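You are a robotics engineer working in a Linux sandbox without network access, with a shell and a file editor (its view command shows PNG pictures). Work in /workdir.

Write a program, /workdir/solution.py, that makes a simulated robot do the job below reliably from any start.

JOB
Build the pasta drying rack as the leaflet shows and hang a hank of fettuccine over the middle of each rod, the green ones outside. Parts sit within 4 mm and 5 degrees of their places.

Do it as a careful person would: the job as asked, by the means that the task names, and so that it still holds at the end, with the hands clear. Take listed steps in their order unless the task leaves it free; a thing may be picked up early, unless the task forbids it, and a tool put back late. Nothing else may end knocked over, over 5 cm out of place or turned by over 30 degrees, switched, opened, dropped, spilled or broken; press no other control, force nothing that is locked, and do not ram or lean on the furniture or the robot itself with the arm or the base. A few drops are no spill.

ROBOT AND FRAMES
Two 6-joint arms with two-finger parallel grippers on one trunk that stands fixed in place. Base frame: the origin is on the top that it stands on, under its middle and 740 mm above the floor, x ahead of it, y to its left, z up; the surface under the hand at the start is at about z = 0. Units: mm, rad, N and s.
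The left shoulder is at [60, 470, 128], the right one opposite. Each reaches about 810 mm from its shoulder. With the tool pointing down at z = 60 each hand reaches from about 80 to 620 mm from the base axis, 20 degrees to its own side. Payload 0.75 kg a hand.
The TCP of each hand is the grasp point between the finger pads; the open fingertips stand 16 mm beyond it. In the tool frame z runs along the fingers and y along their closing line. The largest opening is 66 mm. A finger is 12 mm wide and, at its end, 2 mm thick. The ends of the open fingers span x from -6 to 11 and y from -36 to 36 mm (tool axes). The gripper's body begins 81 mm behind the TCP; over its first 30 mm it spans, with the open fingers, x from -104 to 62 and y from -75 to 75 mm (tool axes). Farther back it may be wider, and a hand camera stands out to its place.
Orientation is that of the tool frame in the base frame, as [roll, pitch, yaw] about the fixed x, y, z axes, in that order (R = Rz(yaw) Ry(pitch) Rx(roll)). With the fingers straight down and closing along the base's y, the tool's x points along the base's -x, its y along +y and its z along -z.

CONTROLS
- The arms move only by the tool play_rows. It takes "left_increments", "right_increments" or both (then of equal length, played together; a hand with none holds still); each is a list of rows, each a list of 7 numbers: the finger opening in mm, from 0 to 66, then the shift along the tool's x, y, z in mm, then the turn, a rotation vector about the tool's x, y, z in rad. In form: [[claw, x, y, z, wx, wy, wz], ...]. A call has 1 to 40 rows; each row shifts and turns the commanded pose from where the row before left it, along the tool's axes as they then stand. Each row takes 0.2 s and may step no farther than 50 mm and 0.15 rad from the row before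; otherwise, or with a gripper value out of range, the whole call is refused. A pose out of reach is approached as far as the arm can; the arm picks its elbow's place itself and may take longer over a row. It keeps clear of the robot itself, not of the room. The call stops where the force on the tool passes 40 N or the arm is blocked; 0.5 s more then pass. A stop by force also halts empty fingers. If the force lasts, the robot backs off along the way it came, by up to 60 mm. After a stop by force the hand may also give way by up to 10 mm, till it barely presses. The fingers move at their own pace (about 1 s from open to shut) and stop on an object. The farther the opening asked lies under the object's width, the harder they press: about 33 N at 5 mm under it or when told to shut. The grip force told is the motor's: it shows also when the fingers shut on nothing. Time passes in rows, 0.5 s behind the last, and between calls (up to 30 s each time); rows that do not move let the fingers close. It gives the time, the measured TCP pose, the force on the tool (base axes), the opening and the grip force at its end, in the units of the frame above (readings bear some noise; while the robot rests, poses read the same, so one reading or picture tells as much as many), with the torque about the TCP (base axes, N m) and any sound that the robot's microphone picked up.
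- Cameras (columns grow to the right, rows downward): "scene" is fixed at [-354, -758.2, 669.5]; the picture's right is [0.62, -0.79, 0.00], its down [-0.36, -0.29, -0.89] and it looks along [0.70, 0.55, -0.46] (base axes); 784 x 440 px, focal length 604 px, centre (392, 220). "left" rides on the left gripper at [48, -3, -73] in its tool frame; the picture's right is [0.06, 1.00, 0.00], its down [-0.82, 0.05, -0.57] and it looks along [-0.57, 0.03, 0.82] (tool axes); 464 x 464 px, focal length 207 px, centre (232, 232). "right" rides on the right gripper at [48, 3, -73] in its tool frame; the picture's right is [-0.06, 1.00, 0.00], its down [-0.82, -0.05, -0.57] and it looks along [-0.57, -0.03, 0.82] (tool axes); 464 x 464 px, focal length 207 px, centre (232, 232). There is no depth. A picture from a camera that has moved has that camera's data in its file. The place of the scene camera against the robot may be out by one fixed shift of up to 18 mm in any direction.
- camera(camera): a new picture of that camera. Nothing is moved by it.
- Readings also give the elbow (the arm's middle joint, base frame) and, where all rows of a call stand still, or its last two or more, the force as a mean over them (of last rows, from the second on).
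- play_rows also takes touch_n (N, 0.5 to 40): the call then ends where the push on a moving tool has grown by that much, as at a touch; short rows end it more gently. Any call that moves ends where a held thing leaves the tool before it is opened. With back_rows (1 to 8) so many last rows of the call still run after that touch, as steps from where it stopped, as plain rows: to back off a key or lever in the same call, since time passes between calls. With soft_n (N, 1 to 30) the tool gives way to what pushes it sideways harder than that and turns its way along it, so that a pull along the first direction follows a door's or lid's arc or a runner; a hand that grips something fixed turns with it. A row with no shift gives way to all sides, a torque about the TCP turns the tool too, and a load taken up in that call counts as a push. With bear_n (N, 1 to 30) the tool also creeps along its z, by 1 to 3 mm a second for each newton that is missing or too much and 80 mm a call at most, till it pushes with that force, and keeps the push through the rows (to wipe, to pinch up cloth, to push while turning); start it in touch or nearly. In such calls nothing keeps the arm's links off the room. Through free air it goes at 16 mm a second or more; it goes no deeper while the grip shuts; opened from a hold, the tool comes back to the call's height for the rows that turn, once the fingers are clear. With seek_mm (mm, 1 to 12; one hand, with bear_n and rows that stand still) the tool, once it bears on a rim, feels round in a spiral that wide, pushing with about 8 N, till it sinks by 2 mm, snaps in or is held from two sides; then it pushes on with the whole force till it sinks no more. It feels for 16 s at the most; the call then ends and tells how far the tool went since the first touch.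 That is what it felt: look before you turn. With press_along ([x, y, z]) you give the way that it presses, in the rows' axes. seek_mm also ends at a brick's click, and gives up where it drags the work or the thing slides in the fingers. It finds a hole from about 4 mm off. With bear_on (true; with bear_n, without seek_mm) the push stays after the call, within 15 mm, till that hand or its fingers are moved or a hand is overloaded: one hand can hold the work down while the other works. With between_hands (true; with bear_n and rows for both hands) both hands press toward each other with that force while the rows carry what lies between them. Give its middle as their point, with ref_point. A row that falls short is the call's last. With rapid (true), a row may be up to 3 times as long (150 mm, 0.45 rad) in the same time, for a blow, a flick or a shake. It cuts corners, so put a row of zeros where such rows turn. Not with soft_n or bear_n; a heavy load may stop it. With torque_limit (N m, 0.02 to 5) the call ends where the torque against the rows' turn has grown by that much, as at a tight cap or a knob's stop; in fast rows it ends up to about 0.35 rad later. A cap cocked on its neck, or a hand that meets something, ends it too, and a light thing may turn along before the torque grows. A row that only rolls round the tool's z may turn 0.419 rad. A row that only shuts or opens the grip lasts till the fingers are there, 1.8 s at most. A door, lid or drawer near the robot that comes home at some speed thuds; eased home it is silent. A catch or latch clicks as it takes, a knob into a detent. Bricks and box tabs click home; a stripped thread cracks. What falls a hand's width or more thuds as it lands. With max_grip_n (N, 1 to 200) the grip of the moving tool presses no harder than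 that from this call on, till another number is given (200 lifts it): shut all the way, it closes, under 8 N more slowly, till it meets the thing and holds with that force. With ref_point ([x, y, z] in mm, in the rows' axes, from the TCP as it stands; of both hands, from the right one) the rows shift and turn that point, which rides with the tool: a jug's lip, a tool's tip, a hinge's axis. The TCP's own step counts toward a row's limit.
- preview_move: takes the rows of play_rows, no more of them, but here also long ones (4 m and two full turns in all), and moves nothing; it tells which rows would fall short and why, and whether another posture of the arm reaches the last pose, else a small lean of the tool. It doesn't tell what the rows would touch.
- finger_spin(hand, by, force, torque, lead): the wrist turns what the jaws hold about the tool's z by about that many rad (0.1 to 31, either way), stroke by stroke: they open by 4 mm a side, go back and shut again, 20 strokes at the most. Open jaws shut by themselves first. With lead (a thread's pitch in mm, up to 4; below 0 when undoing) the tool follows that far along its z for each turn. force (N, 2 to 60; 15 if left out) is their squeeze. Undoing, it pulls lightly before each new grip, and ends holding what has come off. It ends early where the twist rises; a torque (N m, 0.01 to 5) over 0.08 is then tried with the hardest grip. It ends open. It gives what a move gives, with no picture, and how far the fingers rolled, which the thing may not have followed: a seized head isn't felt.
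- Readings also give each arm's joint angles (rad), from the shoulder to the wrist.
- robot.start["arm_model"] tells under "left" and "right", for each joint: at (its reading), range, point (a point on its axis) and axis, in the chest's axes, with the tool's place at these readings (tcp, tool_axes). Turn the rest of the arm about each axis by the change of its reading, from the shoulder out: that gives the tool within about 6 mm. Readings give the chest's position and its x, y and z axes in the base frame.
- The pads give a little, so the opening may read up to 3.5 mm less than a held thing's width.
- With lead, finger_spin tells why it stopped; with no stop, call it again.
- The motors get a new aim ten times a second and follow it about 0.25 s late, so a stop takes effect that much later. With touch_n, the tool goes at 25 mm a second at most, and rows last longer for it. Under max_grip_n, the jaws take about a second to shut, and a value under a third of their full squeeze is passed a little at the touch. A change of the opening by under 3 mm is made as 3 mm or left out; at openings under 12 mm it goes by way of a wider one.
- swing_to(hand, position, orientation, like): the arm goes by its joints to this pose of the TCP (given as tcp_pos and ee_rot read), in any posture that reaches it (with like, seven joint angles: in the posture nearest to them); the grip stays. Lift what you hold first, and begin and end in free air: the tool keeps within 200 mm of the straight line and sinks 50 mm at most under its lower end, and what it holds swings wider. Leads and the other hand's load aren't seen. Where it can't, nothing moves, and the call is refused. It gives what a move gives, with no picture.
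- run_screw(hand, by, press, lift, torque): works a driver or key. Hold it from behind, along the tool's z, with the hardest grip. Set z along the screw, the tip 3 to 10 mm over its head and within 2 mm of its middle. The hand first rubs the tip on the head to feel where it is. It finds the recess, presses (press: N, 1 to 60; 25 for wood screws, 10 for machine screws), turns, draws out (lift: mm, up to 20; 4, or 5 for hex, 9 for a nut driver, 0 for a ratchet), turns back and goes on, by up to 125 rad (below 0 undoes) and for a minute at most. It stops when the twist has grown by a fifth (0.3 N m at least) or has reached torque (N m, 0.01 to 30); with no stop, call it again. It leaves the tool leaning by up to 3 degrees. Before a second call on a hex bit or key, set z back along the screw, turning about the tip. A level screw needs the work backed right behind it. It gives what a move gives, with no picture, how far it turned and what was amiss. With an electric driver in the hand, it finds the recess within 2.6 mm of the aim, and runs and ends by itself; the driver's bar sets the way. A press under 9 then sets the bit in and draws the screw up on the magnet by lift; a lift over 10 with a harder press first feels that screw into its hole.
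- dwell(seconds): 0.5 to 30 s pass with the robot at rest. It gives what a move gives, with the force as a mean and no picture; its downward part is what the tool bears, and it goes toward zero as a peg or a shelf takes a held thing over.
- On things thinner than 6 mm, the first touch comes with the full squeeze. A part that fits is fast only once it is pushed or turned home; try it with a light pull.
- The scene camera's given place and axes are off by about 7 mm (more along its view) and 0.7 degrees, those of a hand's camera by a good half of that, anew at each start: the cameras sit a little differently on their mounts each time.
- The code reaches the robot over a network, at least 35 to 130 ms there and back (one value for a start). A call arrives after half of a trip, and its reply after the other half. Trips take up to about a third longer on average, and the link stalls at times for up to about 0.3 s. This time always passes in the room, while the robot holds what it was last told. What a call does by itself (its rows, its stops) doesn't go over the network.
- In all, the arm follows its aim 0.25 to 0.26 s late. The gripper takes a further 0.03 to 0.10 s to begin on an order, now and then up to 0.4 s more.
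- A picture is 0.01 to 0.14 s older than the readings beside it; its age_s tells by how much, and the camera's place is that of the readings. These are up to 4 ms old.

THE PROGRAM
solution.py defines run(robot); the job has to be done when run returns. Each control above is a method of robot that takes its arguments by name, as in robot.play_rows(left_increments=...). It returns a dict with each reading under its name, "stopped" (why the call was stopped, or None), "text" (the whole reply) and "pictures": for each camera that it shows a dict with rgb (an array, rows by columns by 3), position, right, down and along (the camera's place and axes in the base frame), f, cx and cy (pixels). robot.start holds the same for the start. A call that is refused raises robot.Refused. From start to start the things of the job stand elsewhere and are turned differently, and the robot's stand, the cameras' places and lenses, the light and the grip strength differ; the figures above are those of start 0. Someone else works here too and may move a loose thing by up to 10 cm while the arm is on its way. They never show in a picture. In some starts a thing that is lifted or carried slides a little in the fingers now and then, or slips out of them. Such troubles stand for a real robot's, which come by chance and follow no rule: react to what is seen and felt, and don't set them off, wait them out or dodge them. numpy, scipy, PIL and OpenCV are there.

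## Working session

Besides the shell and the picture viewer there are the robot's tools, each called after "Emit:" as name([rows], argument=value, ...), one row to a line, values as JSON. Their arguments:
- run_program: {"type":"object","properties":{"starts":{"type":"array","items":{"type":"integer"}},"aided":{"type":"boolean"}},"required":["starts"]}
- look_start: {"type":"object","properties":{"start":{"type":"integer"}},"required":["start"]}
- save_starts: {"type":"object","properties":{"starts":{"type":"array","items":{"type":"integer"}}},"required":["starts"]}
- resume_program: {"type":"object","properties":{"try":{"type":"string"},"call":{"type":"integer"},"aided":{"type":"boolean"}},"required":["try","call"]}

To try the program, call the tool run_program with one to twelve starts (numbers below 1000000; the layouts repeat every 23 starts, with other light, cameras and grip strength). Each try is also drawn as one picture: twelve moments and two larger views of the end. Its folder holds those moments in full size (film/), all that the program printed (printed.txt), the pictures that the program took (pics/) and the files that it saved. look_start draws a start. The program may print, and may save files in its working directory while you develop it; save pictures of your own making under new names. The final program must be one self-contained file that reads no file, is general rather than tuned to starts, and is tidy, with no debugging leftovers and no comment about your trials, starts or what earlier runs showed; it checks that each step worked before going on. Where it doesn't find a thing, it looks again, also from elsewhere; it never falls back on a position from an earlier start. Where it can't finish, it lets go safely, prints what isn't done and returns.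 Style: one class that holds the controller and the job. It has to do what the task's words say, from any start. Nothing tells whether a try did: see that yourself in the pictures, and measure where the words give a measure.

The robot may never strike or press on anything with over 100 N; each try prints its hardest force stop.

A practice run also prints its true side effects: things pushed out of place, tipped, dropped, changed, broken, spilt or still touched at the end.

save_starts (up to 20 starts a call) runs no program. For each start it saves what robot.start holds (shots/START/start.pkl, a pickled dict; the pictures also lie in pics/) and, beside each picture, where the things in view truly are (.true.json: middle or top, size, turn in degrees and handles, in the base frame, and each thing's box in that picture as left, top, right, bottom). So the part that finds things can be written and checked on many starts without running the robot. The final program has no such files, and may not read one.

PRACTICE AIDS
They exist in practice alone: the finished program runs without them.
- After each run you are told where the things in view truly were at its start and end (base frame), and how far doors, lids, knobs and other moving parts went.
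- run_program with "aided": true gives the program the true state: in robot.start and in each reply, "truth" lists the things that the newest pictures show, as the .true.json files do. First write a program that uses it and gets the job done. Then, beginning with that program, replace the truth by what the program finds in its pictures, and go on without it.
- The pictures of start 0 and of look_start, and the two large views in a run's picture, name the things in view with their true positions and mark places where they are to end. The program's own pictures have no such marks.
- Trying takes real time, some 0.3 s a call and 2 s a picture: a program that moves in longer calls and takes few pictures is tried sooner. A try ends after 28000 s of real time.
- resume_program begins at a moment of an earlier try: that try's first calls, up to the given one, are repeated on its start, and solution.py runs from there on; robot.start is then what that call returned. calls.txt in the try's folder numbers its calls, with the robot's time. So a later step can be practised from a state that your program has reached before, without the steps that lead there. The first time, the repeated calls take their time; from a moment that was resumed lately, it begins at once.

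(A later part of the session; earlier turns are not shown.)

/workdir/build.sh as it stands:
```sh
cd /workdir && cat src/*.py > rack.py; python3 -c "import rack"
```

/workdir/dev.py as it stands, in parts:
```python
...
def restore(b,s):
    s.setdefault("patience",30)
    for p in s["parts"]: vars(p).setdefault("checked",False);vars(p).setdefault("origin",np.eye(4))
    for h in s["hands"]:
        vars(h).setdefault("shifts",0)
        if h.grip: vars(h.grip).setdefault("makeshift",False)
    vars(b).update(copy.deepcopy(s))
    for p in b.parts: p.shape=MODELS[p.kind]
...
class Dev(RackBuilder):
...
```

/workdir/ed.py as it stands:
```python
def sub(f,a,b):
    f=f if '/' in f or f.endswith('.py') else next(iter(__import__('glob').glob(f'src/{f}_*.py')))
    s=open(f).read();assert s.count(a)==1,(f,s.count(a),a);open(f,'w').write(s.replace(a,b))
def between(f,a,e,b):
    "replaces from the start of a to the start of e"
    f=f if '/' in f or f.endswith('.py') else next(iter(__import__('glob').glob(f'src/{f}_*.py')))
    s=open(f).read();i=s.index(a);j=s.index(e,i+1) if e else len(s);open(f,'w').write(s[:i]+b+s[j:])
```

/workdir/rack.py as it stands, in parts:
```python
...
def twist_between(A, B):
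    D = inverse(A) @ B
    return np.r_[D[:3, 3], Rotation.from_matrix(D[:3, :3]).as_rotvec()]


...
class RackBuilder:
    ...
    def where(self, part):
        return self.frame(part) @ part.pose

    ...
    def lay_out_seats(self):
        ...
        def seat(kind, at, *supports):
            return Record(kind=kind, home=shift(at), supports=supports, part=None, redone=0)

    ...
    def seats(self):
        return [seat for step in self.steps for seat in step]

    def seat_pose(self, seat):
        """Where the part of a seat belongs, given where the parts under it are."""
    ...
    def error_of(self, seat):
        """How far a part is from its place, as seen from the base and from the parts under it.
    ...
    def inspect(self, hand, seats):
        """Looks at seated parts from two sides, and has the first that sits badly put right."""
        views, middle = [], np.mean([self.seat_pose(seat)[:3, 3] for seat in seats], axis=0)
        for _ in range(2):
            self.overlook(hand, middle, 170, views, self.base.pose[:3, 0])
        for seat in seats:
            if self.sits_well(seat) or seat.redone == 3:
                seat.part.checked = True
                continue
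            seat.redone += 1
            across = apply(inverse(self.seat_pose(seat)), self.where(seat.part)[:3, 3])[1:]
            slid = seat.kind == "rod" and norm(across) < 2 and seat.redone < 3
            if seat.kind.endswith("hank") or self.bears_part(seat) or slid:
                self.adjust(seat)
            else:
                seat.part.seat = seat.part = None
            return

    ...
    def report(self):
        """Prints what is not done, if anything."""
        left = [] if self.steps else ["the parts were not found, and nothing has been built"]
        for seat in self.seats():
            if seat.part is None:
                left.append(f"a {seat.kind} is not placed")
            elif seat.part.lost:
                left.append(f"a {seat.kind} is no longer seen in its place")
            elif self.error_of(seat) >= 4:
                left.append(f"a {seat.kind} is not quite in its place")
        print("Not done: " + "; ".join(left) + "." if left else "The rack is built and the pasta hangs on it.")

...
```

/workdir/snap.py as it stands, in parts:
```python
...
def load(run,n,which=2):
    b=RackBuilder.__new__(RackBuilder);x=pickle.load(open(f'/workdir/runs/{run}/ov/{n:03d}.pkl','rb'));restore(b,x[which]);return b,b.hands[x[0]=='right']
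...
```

```bash
cd /workdir && cat jd.py; python3 jd.py <<'E'
400 371 -29 156|284 10 458 -68|284 10 458 -68|382 -2 357 -56 402 45 338 -101|358 -57 383 -2|403 44 338 -101
401 299 -56 -1|393 -59 204 -54|204 -54 393 -59|299 -27 298 -87 300 23 296 -137|297 -87 299 -27|296 -137 301 23
402 276 -25 -26|361 -67 191 17|361 -67 191 17|287 3 262 -52 312 46 241 -96|288 3 262 -52|242 -97 311 47
403 247 -45 19|157 -75 337 -15|157 -75 337 -15|238 -16 223 31 258 -73 273 -120|237 -16 258 -73|223 31 274 -120
404 367 -34 -16|276 -9 459 -60|276 -9 459 -61|359 -63 376 -5 389 43 346 -111|377 -6 360 -63|347 -112 389 43
405 282 -48 95|290 -143 273 46|290 -143 273 46|361 -41 202 -56 312 -47 251 -50|312 -46 251 -51|361 -41 202 -56
406 253 -43 -96|242 -137 264 52|242 -137 264 52|333 -51 174 -34 282 -48 223 -39|282 -47 223 -40|333 -51 174 -34
407 393 -52 -75|369 40 418 -143|369 40 418 -143|471 -31 316 -70 423 -43 364 -59|364 -58 423 -45|317 -72 471 -33
408 349 -47 125|295 30 404 -125|404 -125 295 30|415 -1 284 -93 375 -30 325 -64|326 -65 375 -30|285 -93 414 0
409 333 -105 138|262 -42 404 -169|403 -169 262 -42|312 -127 387 -47 354 -84 280 -166|353 -84 314 -128|278 -165 387 -47
410 372 -97 -98|384 -3 359 -191|359 -190 385 -3|292 -86 402 -103 343 -92 451 -108|343 -92 402 -101|451 -107 292 -86
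411 293 -132 17|384 -104 203 -159|384 -104 203 -159|316 -208 303 -160 269 -55 285 -103|304 -160 286 -102|270 -55 316 -208
E
grep -l -i -E "thud|left the" runs/045_*/calls.txt runs/045_*/printed.txt; head -5 runs/045_start402/calls.txt; ls runs/045_start402
```

```text
"lines: start bx by yaw | posts | bars | rods | yellow | green  (x y pairs)"
import sys,numpy as np
H=[[(95,0)],[(95,0)],[(0,30),(0,80)],[(0,30)],[(0,80)]]
for l in sys.stdin:
    if not l.strip(): continue
    g=[np.array(p.split(),float) for p in l.split('|')];s,bx,by,a=g[0];a=np.radians(a);R=np.array([[np.cos(a),np.sin(a)],[-np.sin(a),np.cos(a)]])
    P=[(p.reshape(-1,2)-[bx,by])@R.T for p in g[1:]]
    E=[[min(np.linalg.norm(np.abs(q)-h) for h in hs) for q in p] for p,hs in zip(P,H)]
    onrod=[np.linalg.norm(P[2]-q,axis=1).min() for q in np.vstack(P[3:])]
    print(int(s),*[n+' '+' '.join('%.1f'%e for e in es)+' |' for n,es in zip(('post','bar','rod','yellow','green','hank-rod'),E+[onrod])],'max %.1f'%max(sum(E,onrod)))
400 post 0.4 0.4 | bar 0.4 0.4 | rod 1.3 1.8 1.8 1.2 | yellow 1.0 0.5 | green 0.5 1.2 | hank-rod 1.4 1.0 1.4 0.0 | max 1.8
401 post 1.7 0.3 | bar 0.3 1.7 | rod 1.1 1.1 1.1 1.9 | yellow 1.8 1.1 | green 1.9 1.2 | hank-rod 1.0 0.0 0.0 1.0 | max 1.9
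402 post 0.5 0.5 | bar 0.5 0.5 | rod 2.4 0.8 1.3 0.9 | yellow 1.5 0.8 | green 1.1 0.1 | hank-rod 1.0 0.0 1.4 1.4 | max 2.4
403 post 0.9 0.9 | bar 0.9 0.9 | rod 1.0 2.1 1.3 0.6 | yellow 0.7 1.3 | green 2.1 1.2 | hank-rod 1.0 0.0 0.0 1.0 | max 2.1
404 post 1.2 0.7 | bar 1.2 1.1 | rod 0.3 0.7 0.1 1.1 | yellow 1.9 1.3 | green 2.3 0.1 | hank-rod 1.4 1.0 1.4 0.0 | max 2.3
405 post 0.5 1.0 | bar 0.5 1.0 | rod 0.7 1.1 1.6 1.3 | yellow 0.6 1.2 | green 0.7 1.1 | hank-rod 1.0 1.0 0.0 0.0 | max 1.6
406 post 1.2 1.2 | bar 1.2 1.2 | rod 0.6 0.8 2.0 0.9 | yellow 1.2 0.2 | green 0.6 0.8 | hank-rod 1.0 1.0 0.0 0.0 | max 2.0
407 post 0.6 0.9 | bar 0.6 0.9 | rod 0.8 2.7 1.6 0.8 | yellow 1.8 1.3 | green 1.5 1.9 | hank-rod 1.0 2.0 2.2 2.0 | max 2.7
408 post 1.0 0.5 | bar 0.5 1.0 | rod 0.5 0.5 1.4 0.6 | yellow 1.8 1.4 | green 1.5 1.2 | hank-rod 1.4 0.0 1.0 1.4 | max 1.8
409 post 0.7 0.6 | bar 0.7 0.7 | rod 1.0 1.5 1.6 1.6 | yellow 1.3 1.3 | green 1.6 1.5 | hank-rod 1.0 2.2 2.2 0.0 | max 2.2
410 post 1.2 0.2 | bar 1.1 0.2 | rod 0.8 1.8 1.1 0.3 | yellow 1.1 0.3 | green 1.2 0.8 | hank-rod 0.0 2.0 1.0 0.0 | max 2.0
411 post 0.3 1.1 | bar 0.3 1.1 | rod 0.6 1.4 0.8 0.8 | yellow 2.3 2.2 | green 0.6 0.6 | hank-rod 1.0 1.4 1.0 0.0 | max 2.3
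1 0.1 s camera
2 0.3 s camera
3 3.0 s play_rows
4 5.8 s play_rows
5 5.8 s camera
calls.txt
film
film.png
pics
printed.txt
solution.py
```

View /workdir/runs/045_start410/film.png

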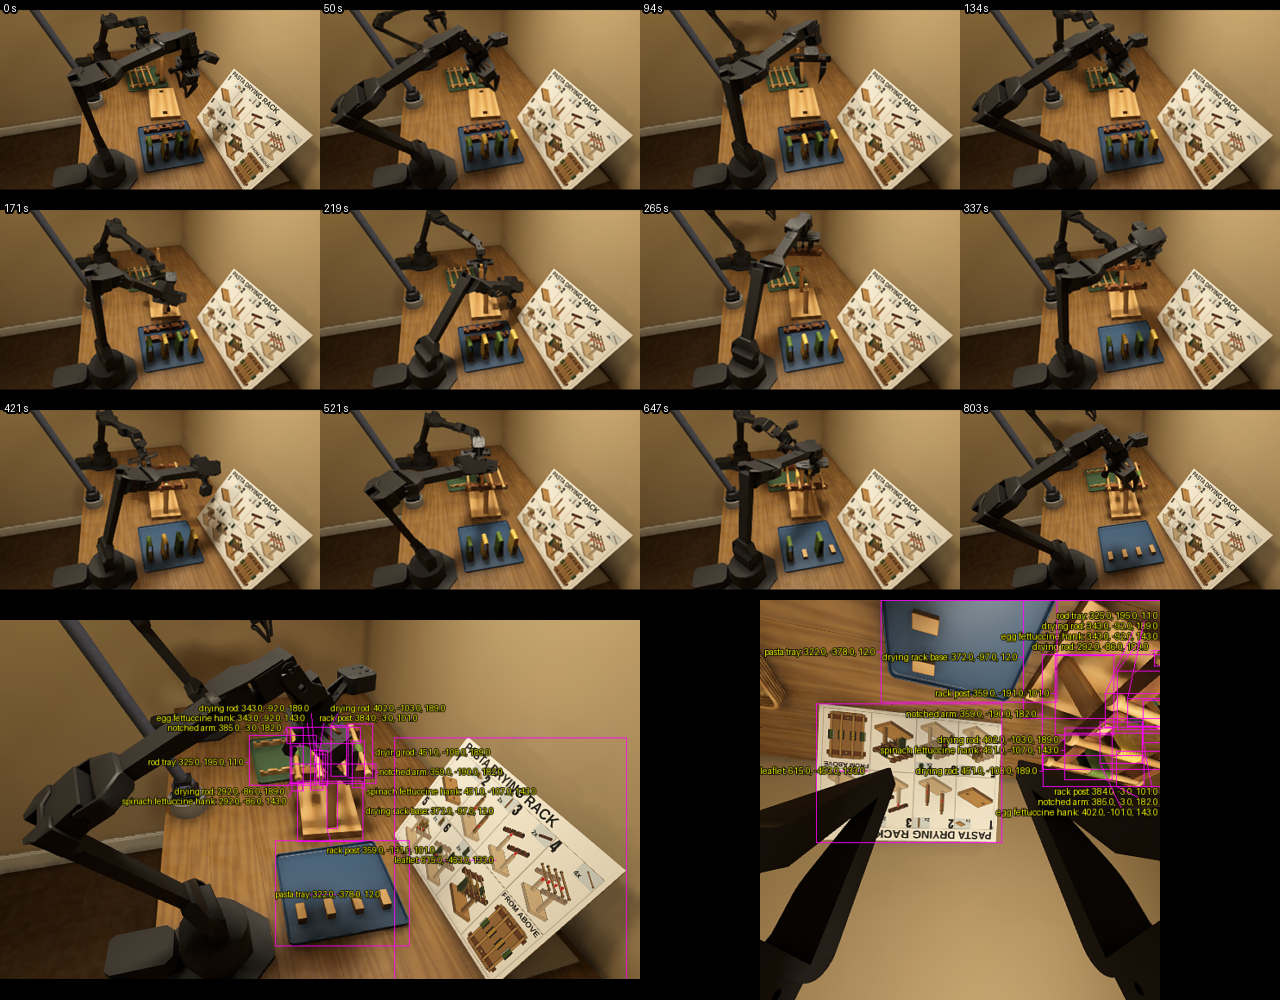

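```bash
cd /workdir && grep -n dwell runs/045_start402/calls.txt; awk '{t=$2; if (t-p>9) print $0, t-p; p=t}' runs/045_start402/calls.txt | head -40; cp solution_dev.py solution.py; cat solution.py
```

```text
380:380 669.8 s dwell
384:384 682.8 s dwell
387:387 695.3 s dwell
390:390 707.5 s dwell
393:393 719.8 s dwell
6 23.4 s play_rows 17.6
12 42.8 s play_rows 10.7
15 56.2 s play_rows 11.4
21 81.2 s play_rows 14.4
41 142.9 s play_rows 15
45 165.3 s play_rows 15.1
117 276.8 s play_rows 9.6
167 344.9 s play_rows 9.3
339 574.2 s play_rows 10.6
347 593.6 s play_rows 12.2
355 623.6 s play_rows 23.3
379 668.3 s play_rows 9.3
394 732.4 s play_rows 12.6
import sys;sys.path.insert(0,'/workdir')
from dev import *
def run(robot): guarded(Dev(robot),full)
```

Emit:
run_program(starts=[402,410])

```text
start 402: the program ran to its end; ended at 770 s after 519 calls; force stops 0; side effects: none; picture: runs/046_start402/film.png
truly, at the start (base frame, mm): drying rack base middle [276.0, -26.0, 12.0], turned -26.0 degrees; rack post middle [417.0, 265.0, 101.0], turned -90.0 degrees; notched arm middle [331.0, -220.0, 17.0], turned -92.0 degrees; rack post middle [417.0, 170.0, 101.0], turned -90.0 degrees; notched arm middle [329.0, -280.0, 17.0], turned -92.0 degrees; drying rod middle [230.0, 245.0, 22.0], turned -90.0 degrees; spinach fettuccine hank middle [236.0, -365.0, 59.0], turned -92.0 degrees; drying rod middle [273.0, 245.0, 22.0], turned -90.0 degrees; egg fettuccine hank middle [292.0, -328.0, 59.0], turned -169.0 degrees; drying rod middle [316.0, 245.0, 22.0], turned -90.0 degrees; egg fettuccine hank middle [416.0, -371.0, 59.0], turned -92.0 degrees; drying rod middle [359.0, 245.0, 22.0], turned -90.0 degrees; spinach fettuccine hank middle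 [356.0, -369.0, 59.0], turned -92.0 degrees; pasta tray middle [328.0, -308.0, 12.0], turned -92.0 degrees; rod tray middle [325.0, 245.0, 11.0], turned -90.0 degrees; leaflet middle [610.0, -383.0, 133.0], turned -90.0 degrees
truly, at the end (base frame, mm): drying rack base middle [276.0, -26.0, 12.0], turned -26.0 degrees; rack post middle [191.0, 16.0, 101.0], turned -117.0 degrees; notched arm middle [361.0, -68.0, 182.0], turned 154.0 degrees; rack post middle [361.0, -69.0, 101.0], turned -116.0 degrees; notched arm middle [191.0, 16.0, 182.0], turned 153.0 degrees; drying rod middle [289.0, 1.0, 189.0], turned 154.0 degrees; spinach fettuccine hank middle [239.0, -97.0, 143.0], turned 154.0 degrees; drying rod middle [263.0, -53.0, 189.0], turned 154.0 degrees; egg fettuccine hank middle [290.0, 1.0, 143.0], turned -26.0 degrees; drying rod middle [314.0, 44.0, 189.0], turned 153.0 degrees; egg fettuccine hank middle [263.0, -53.0, 143.0], turned -26.0 degrees; drying rod middle [240.0, -97.0, 189.0], turned 154.0 degrees; spinach fettuccine hank middle [313.0, 45.0, 143.0], turned -26.0 degrees; pasta tray middle [328.0, -308.0, 12.0], turned -92.0 degrees; rod tray middle [324.0, 245.0, 11.0], turned -90.0 degrees; leaflet middle [610.0, -383.0, 133.0], turned -90.0 degrees
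33 find yellow hank
426 adjust rod
457 adjust rod
485 adjust green hank
The rack is built and the pasta hangs on it.

start 410: the program ran to its end; ended at 699 s after 444 calls; force stops 0; side effects: none; picture: runs/046_start410/film.png
truly, at the start (base frame, mm): drying rack base middle [370.0, -98.0, 12.0], turned -98.0 degrees; rack post middle [417.0, 215.0, 101.0], turned -90.0 degrees; notched arm middle [325.0, -290.0, 17.0], turned -92.0 degrees; rack post middle [417.0, 120.0, 101.0], turned -90.0 degrees; notched arm middle [323.0, -350.0, 17.0], turned -92.0 degrees; drying rod middle [230.0, 195.0, 22.0], turned -90.0 degrees; spinach fettuccine hank middle [228.0, -434.0, 59.0], turned -92.0 degrees; drying rod middle [273.0, 195.0, 22.0], turned -90.0 degrees; egg fettuccine hank middle [289.0, -437.0, 59.0], turned -92.0 degrees; drying rod middle [316.0, 195.0, 22.0], turned -90.0 degrees; egg fettuccine hank middle [409.0, -442.0, 59.0], turned -92.0 degrees; drying rod middle [359.0, 195.0, 22.0], turned -90.0 degrees; spinach fettuccine hank middle [349.0, -439.0, 59.0], turned -92.0 degrees; rod tray middle [325.0, 195.0, 11.0], turned -90.0 degrees; pasta tray middle [322.0, -378.0, 12.0], turned -92.0 degrees; leaflet middle [615.0, -453.0, 133.0], turned -88.0 degrees
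truly, at the end (base frame, mm): drying rack base middle [370.0, -98.0, 12.0], turned -98.0 degrees; rack post middle [384.0, -4.0, 101.0], turned -99.0 degrees; notched arm middle [384.0, -4.0, 182.0], turned -99.0 degrees; rack post middle [357.0, -192.0, 101.0], turned -98.0 degrees; notched arm middle [356.0, -192.0, 182.0], turned 82.0 degrees; drying rod middle [341.0, -94.0, 189.0], turned -98.0 degrees; spinach fettuccine hank middle [449.0, -110.0, 143.0], turned 82.0 degrees; drying rod middle [290.0, -88.0, 189.0], turned 82.0 degrees; egg fettuccine hank middle [341.0, -93.0, 143.0], turned -98.0 degrees; drying rod middle [400.0, -102.0, 189.0], turned -98.0 degrees; egg fettuccine hank middle [400.0, -100.0, 143.0], turned -98.0 degrees; drying rod middle [449.0, -108.0, 189.0], turned 82.0 degrees; spinach fettuccine hank middle [290.0, -88.0, 143.0], turned -98.0 degrees; pasta tray middle [322.0, -378.0, 12.0], turned -92.0 degrees; rod tray middle [325.0, 195.0, 11.0], turned -90.0 degrees; leaflet middle [615.0, -453.0, 133.0], turned -88.0 degrees
341 adjust rod
The rack is built and the pasta hangs on it.
```

```bash
cd /workdir && grep -h -E "INSPECT" runs/046_start410/log.txt | cut -c1-260 | tail -4; cat > t.py <<'E'
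from dev import *
import glob
for d in sorted(glob.glob('runs/04[0-6]_*/ov'))+sorted(glob.glob('runs/03[5-8]_*/ov')):
    fs=sorted(glob.glob(d+'/*.pkl'))
    if not fs: continue
    try: name,_,s=pickle.load(open(fs[-1],'rb'));b=Dev.__new__(Dev);restore(b,s)
    except Exception as e: continue
    if not b.steps: continue
    for t in b.seats():
        if t.part and t.kind in('post','bar') and b.error_of(t)>2.5: print(d,t.kind,'%.1f'%b.error_of(t),(twist_between(b.seat_pose(t),b.where(t.part))*[1,1,1,57,57,57]).round(1))
E
python3 t.py; grep -n "FITS = " -B22 -A22 src/b_arm.py | cut -c1-140
```

```text
266 INSPECT [ 1.1 -0.8  0.  -0.1 -0.3 -0.1] [-0.  -0.2  0.2 -0.1 -0.2  0. ] [ 2.4 -0.4  0.4 -0.3 -0.2 -0.2] [-0.4 -0.4  0.8 -0.3  0.1 -0. ]
362 INSPECT [ 1.4 -0.8  0.1  0.7 -0.2  0.1] [ 0.2 -0.6  0.1 -0.5 -0.   0.3] [ 0.   0.2 -1.1  0.7  0.8  0.1] [-1.  -0.3  0.3 -0.1  0.   0.1] [ 0.4  0.5 -0.2 -0.  -0.6 -0.8] [-1.1 -1.1  1.3 -0.8 -1.2 -0.2]
367 INSPECT [ 1.5 -0.5  0.3  0.8 -0.1 -0.1] [ 0.2 -0.3  0.6 -0.7  0.   0.3] [ 0.5 -0.1  0.   1.1  0.4 -0.1] [-1.1 -0.1  0.1 -0.2 -0.   0. ] [-0.2  0.1 -0.7 -0.1 -0.2 -0.6] [-1.8 -0.6  0.1 -0.8 -0.6 -0.2]
440 INSPECT [ 1.2 -0.7  0.2  2.7 -0.2  0. ] [ 0.1 -0.1  0.7  0.2 -0.1  0.1] [ 0.5 -0.   0.5  0.4  0.1 -0.3] [-1.  -0.4  0.4 -0.8  0.  -0.1] [-0.7 -0.1 -0.8  0.1  0.3 -0.7] [-2.  -0.  -0.3  0.  -0.2 -0.4] [ 1.5  0.2 -0.3 -0.5  0.2  1. ] [ 1.1 -0.2 -0.5  0.1  0.
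runs/037_start239/ov bar 2.6 [-1.   2.1 -1.  -0.3  0.8  0.3]
210-def is_clear(kind, grip):
211-    """Whether the open hand can reach that grasp without touching the part itself."""
212-    return all(gap_to_solids(moved(grip.tool @ shift(-back * Z), gripper_balls(grip.opening)),
213-                             [(MODELS[kind].boxes, np.eye(4))]) > 1 for back in (0, 20))
214-
215-
216-GRASPS = {kind: [grip for grip in list_grasps(kind) + list_makeshifts(kind) if is_clear(kind, grip)]
217-          for kind in ("post", "bar", "rod", "yellow hank", "green hank")}
218-BACK_OFF, LIFT = 50.0, 40.0
219-
220-
221-def fitting(tips, pivot, depth, rise, play, end, slack, grip=200, swings=((0, 0),)):
222-    """How a part goes into its seat. It is clear of it at height `rise`; its `tips` enter at `depth`, if
223-    within `play` of the opening; it is let go at height `end`, and may then shift and turn about its `pivot`
224-    by `slack` (mm and degrees). A hank may come in swung about its rod, by so many degrees at first and at last."""
225-    return Record(tips=np.array(tips, float), pivot=pivot * Z, depth=depth, rise=rise, play=play, end=end,
226-                  slack=np.diag(np.square(np.multiply(slack, [1, 1, 1, DEG, DEG, DEG]))), grip=grip,
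227-                  swings=np.array(swings) * DEG)
228-
229-
230-HANK_SWINGS = [(0, 0)] + [(s * first, s * last) for s in (1, -1) for first, last in ((18, 0), (35, 0), (35, 10))]
231-HANK_FIT = fitting([-55 * Z], HANK_ARCH, 108, 120, 3.0, 1.5, (2.2, 2.0, 1.0, 1.5, 0.6, 1.5), 5, HANK_SWINGS)
232:FITS = {"post": fitting([-97 * Z], -97, 20, 48, 0.5, -2.5, (0.3, 0.3, 0.3, 1.0, 0.8, 1)),
233-        "bar": fitting([-13 * Z], -13, 28, 52, 0.8, -2.5, (2.0, 2.6, 0.6, 1.5, 1.2, 1.8)),
234-        "rod": fitting([95 * X, -95 * X], 0, 12, 36, 1.6, 0, (2.0, 2.4, 1.5, 1, 1, 1)),
235-        "yellow hank": HANK_FIT, "green hank": HANK_FIT}
236-
237-
238-def choices_of(stances):
239-    """The different (hand, grip) pairs of the stances."""
240-    return list({(s.hand.name, id(s.grip)): (s.hand, s.grip) for s in stances}.values())
241-
242-
243-def over(kind, seated, height, swing):
244-    """A part's pose on its way in, at that height over its seated pose."""
245-    angle = np.interp(height, (5, FITS[kind].rise), swing[::-1])
246-    return seated @ pose(rot_x(angle), HANK_ARCH * Z) @ shift((height - HANK_ARCH) * Z)
```

```bash
cd /workdir && python3 - <<'E'
from ed import *
sub('g','''                seat.part.checked = True
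''','''                seat.part.checked, seat.error = True, self.error_of(seat)
''')
sub('g','''            elif self.error_of(seat) >= 4:''','''            elif (seat.error if seat.part.checked else self.error_of(seat)) >= 4:''')
sub('f','part=None, redone=0)','part=None, redone=0, error=0.0)')
E
sh build.sh; grep -n "checked" rack.py | cut -c1-150; cat solution.py
```

```text
1094:        part.holder, part.ground, part.seat, part.doubts, part.lift, part.checked = holder, ground, None, 0, LIFT, False
2226:                seat.part.checked, seat.error = True, self.error_of(seat)
2238:        """The parts of the finished steps that are not yet checked, and with them all that may have slid since."""
2240:        if all(seat.part.checked for seat in finished):
2242:        return [seat for seat in finished if not seat.part.checked or FITS[seat.kind].play > 1]
2328:            elif (seat.error if seat.part.checked else self.error_of(seat)) >= 4:
import sys;sys.path.insert(0,'/workdir')
from dev import *
def run(robot): guarded(Dev(robot),full)
```

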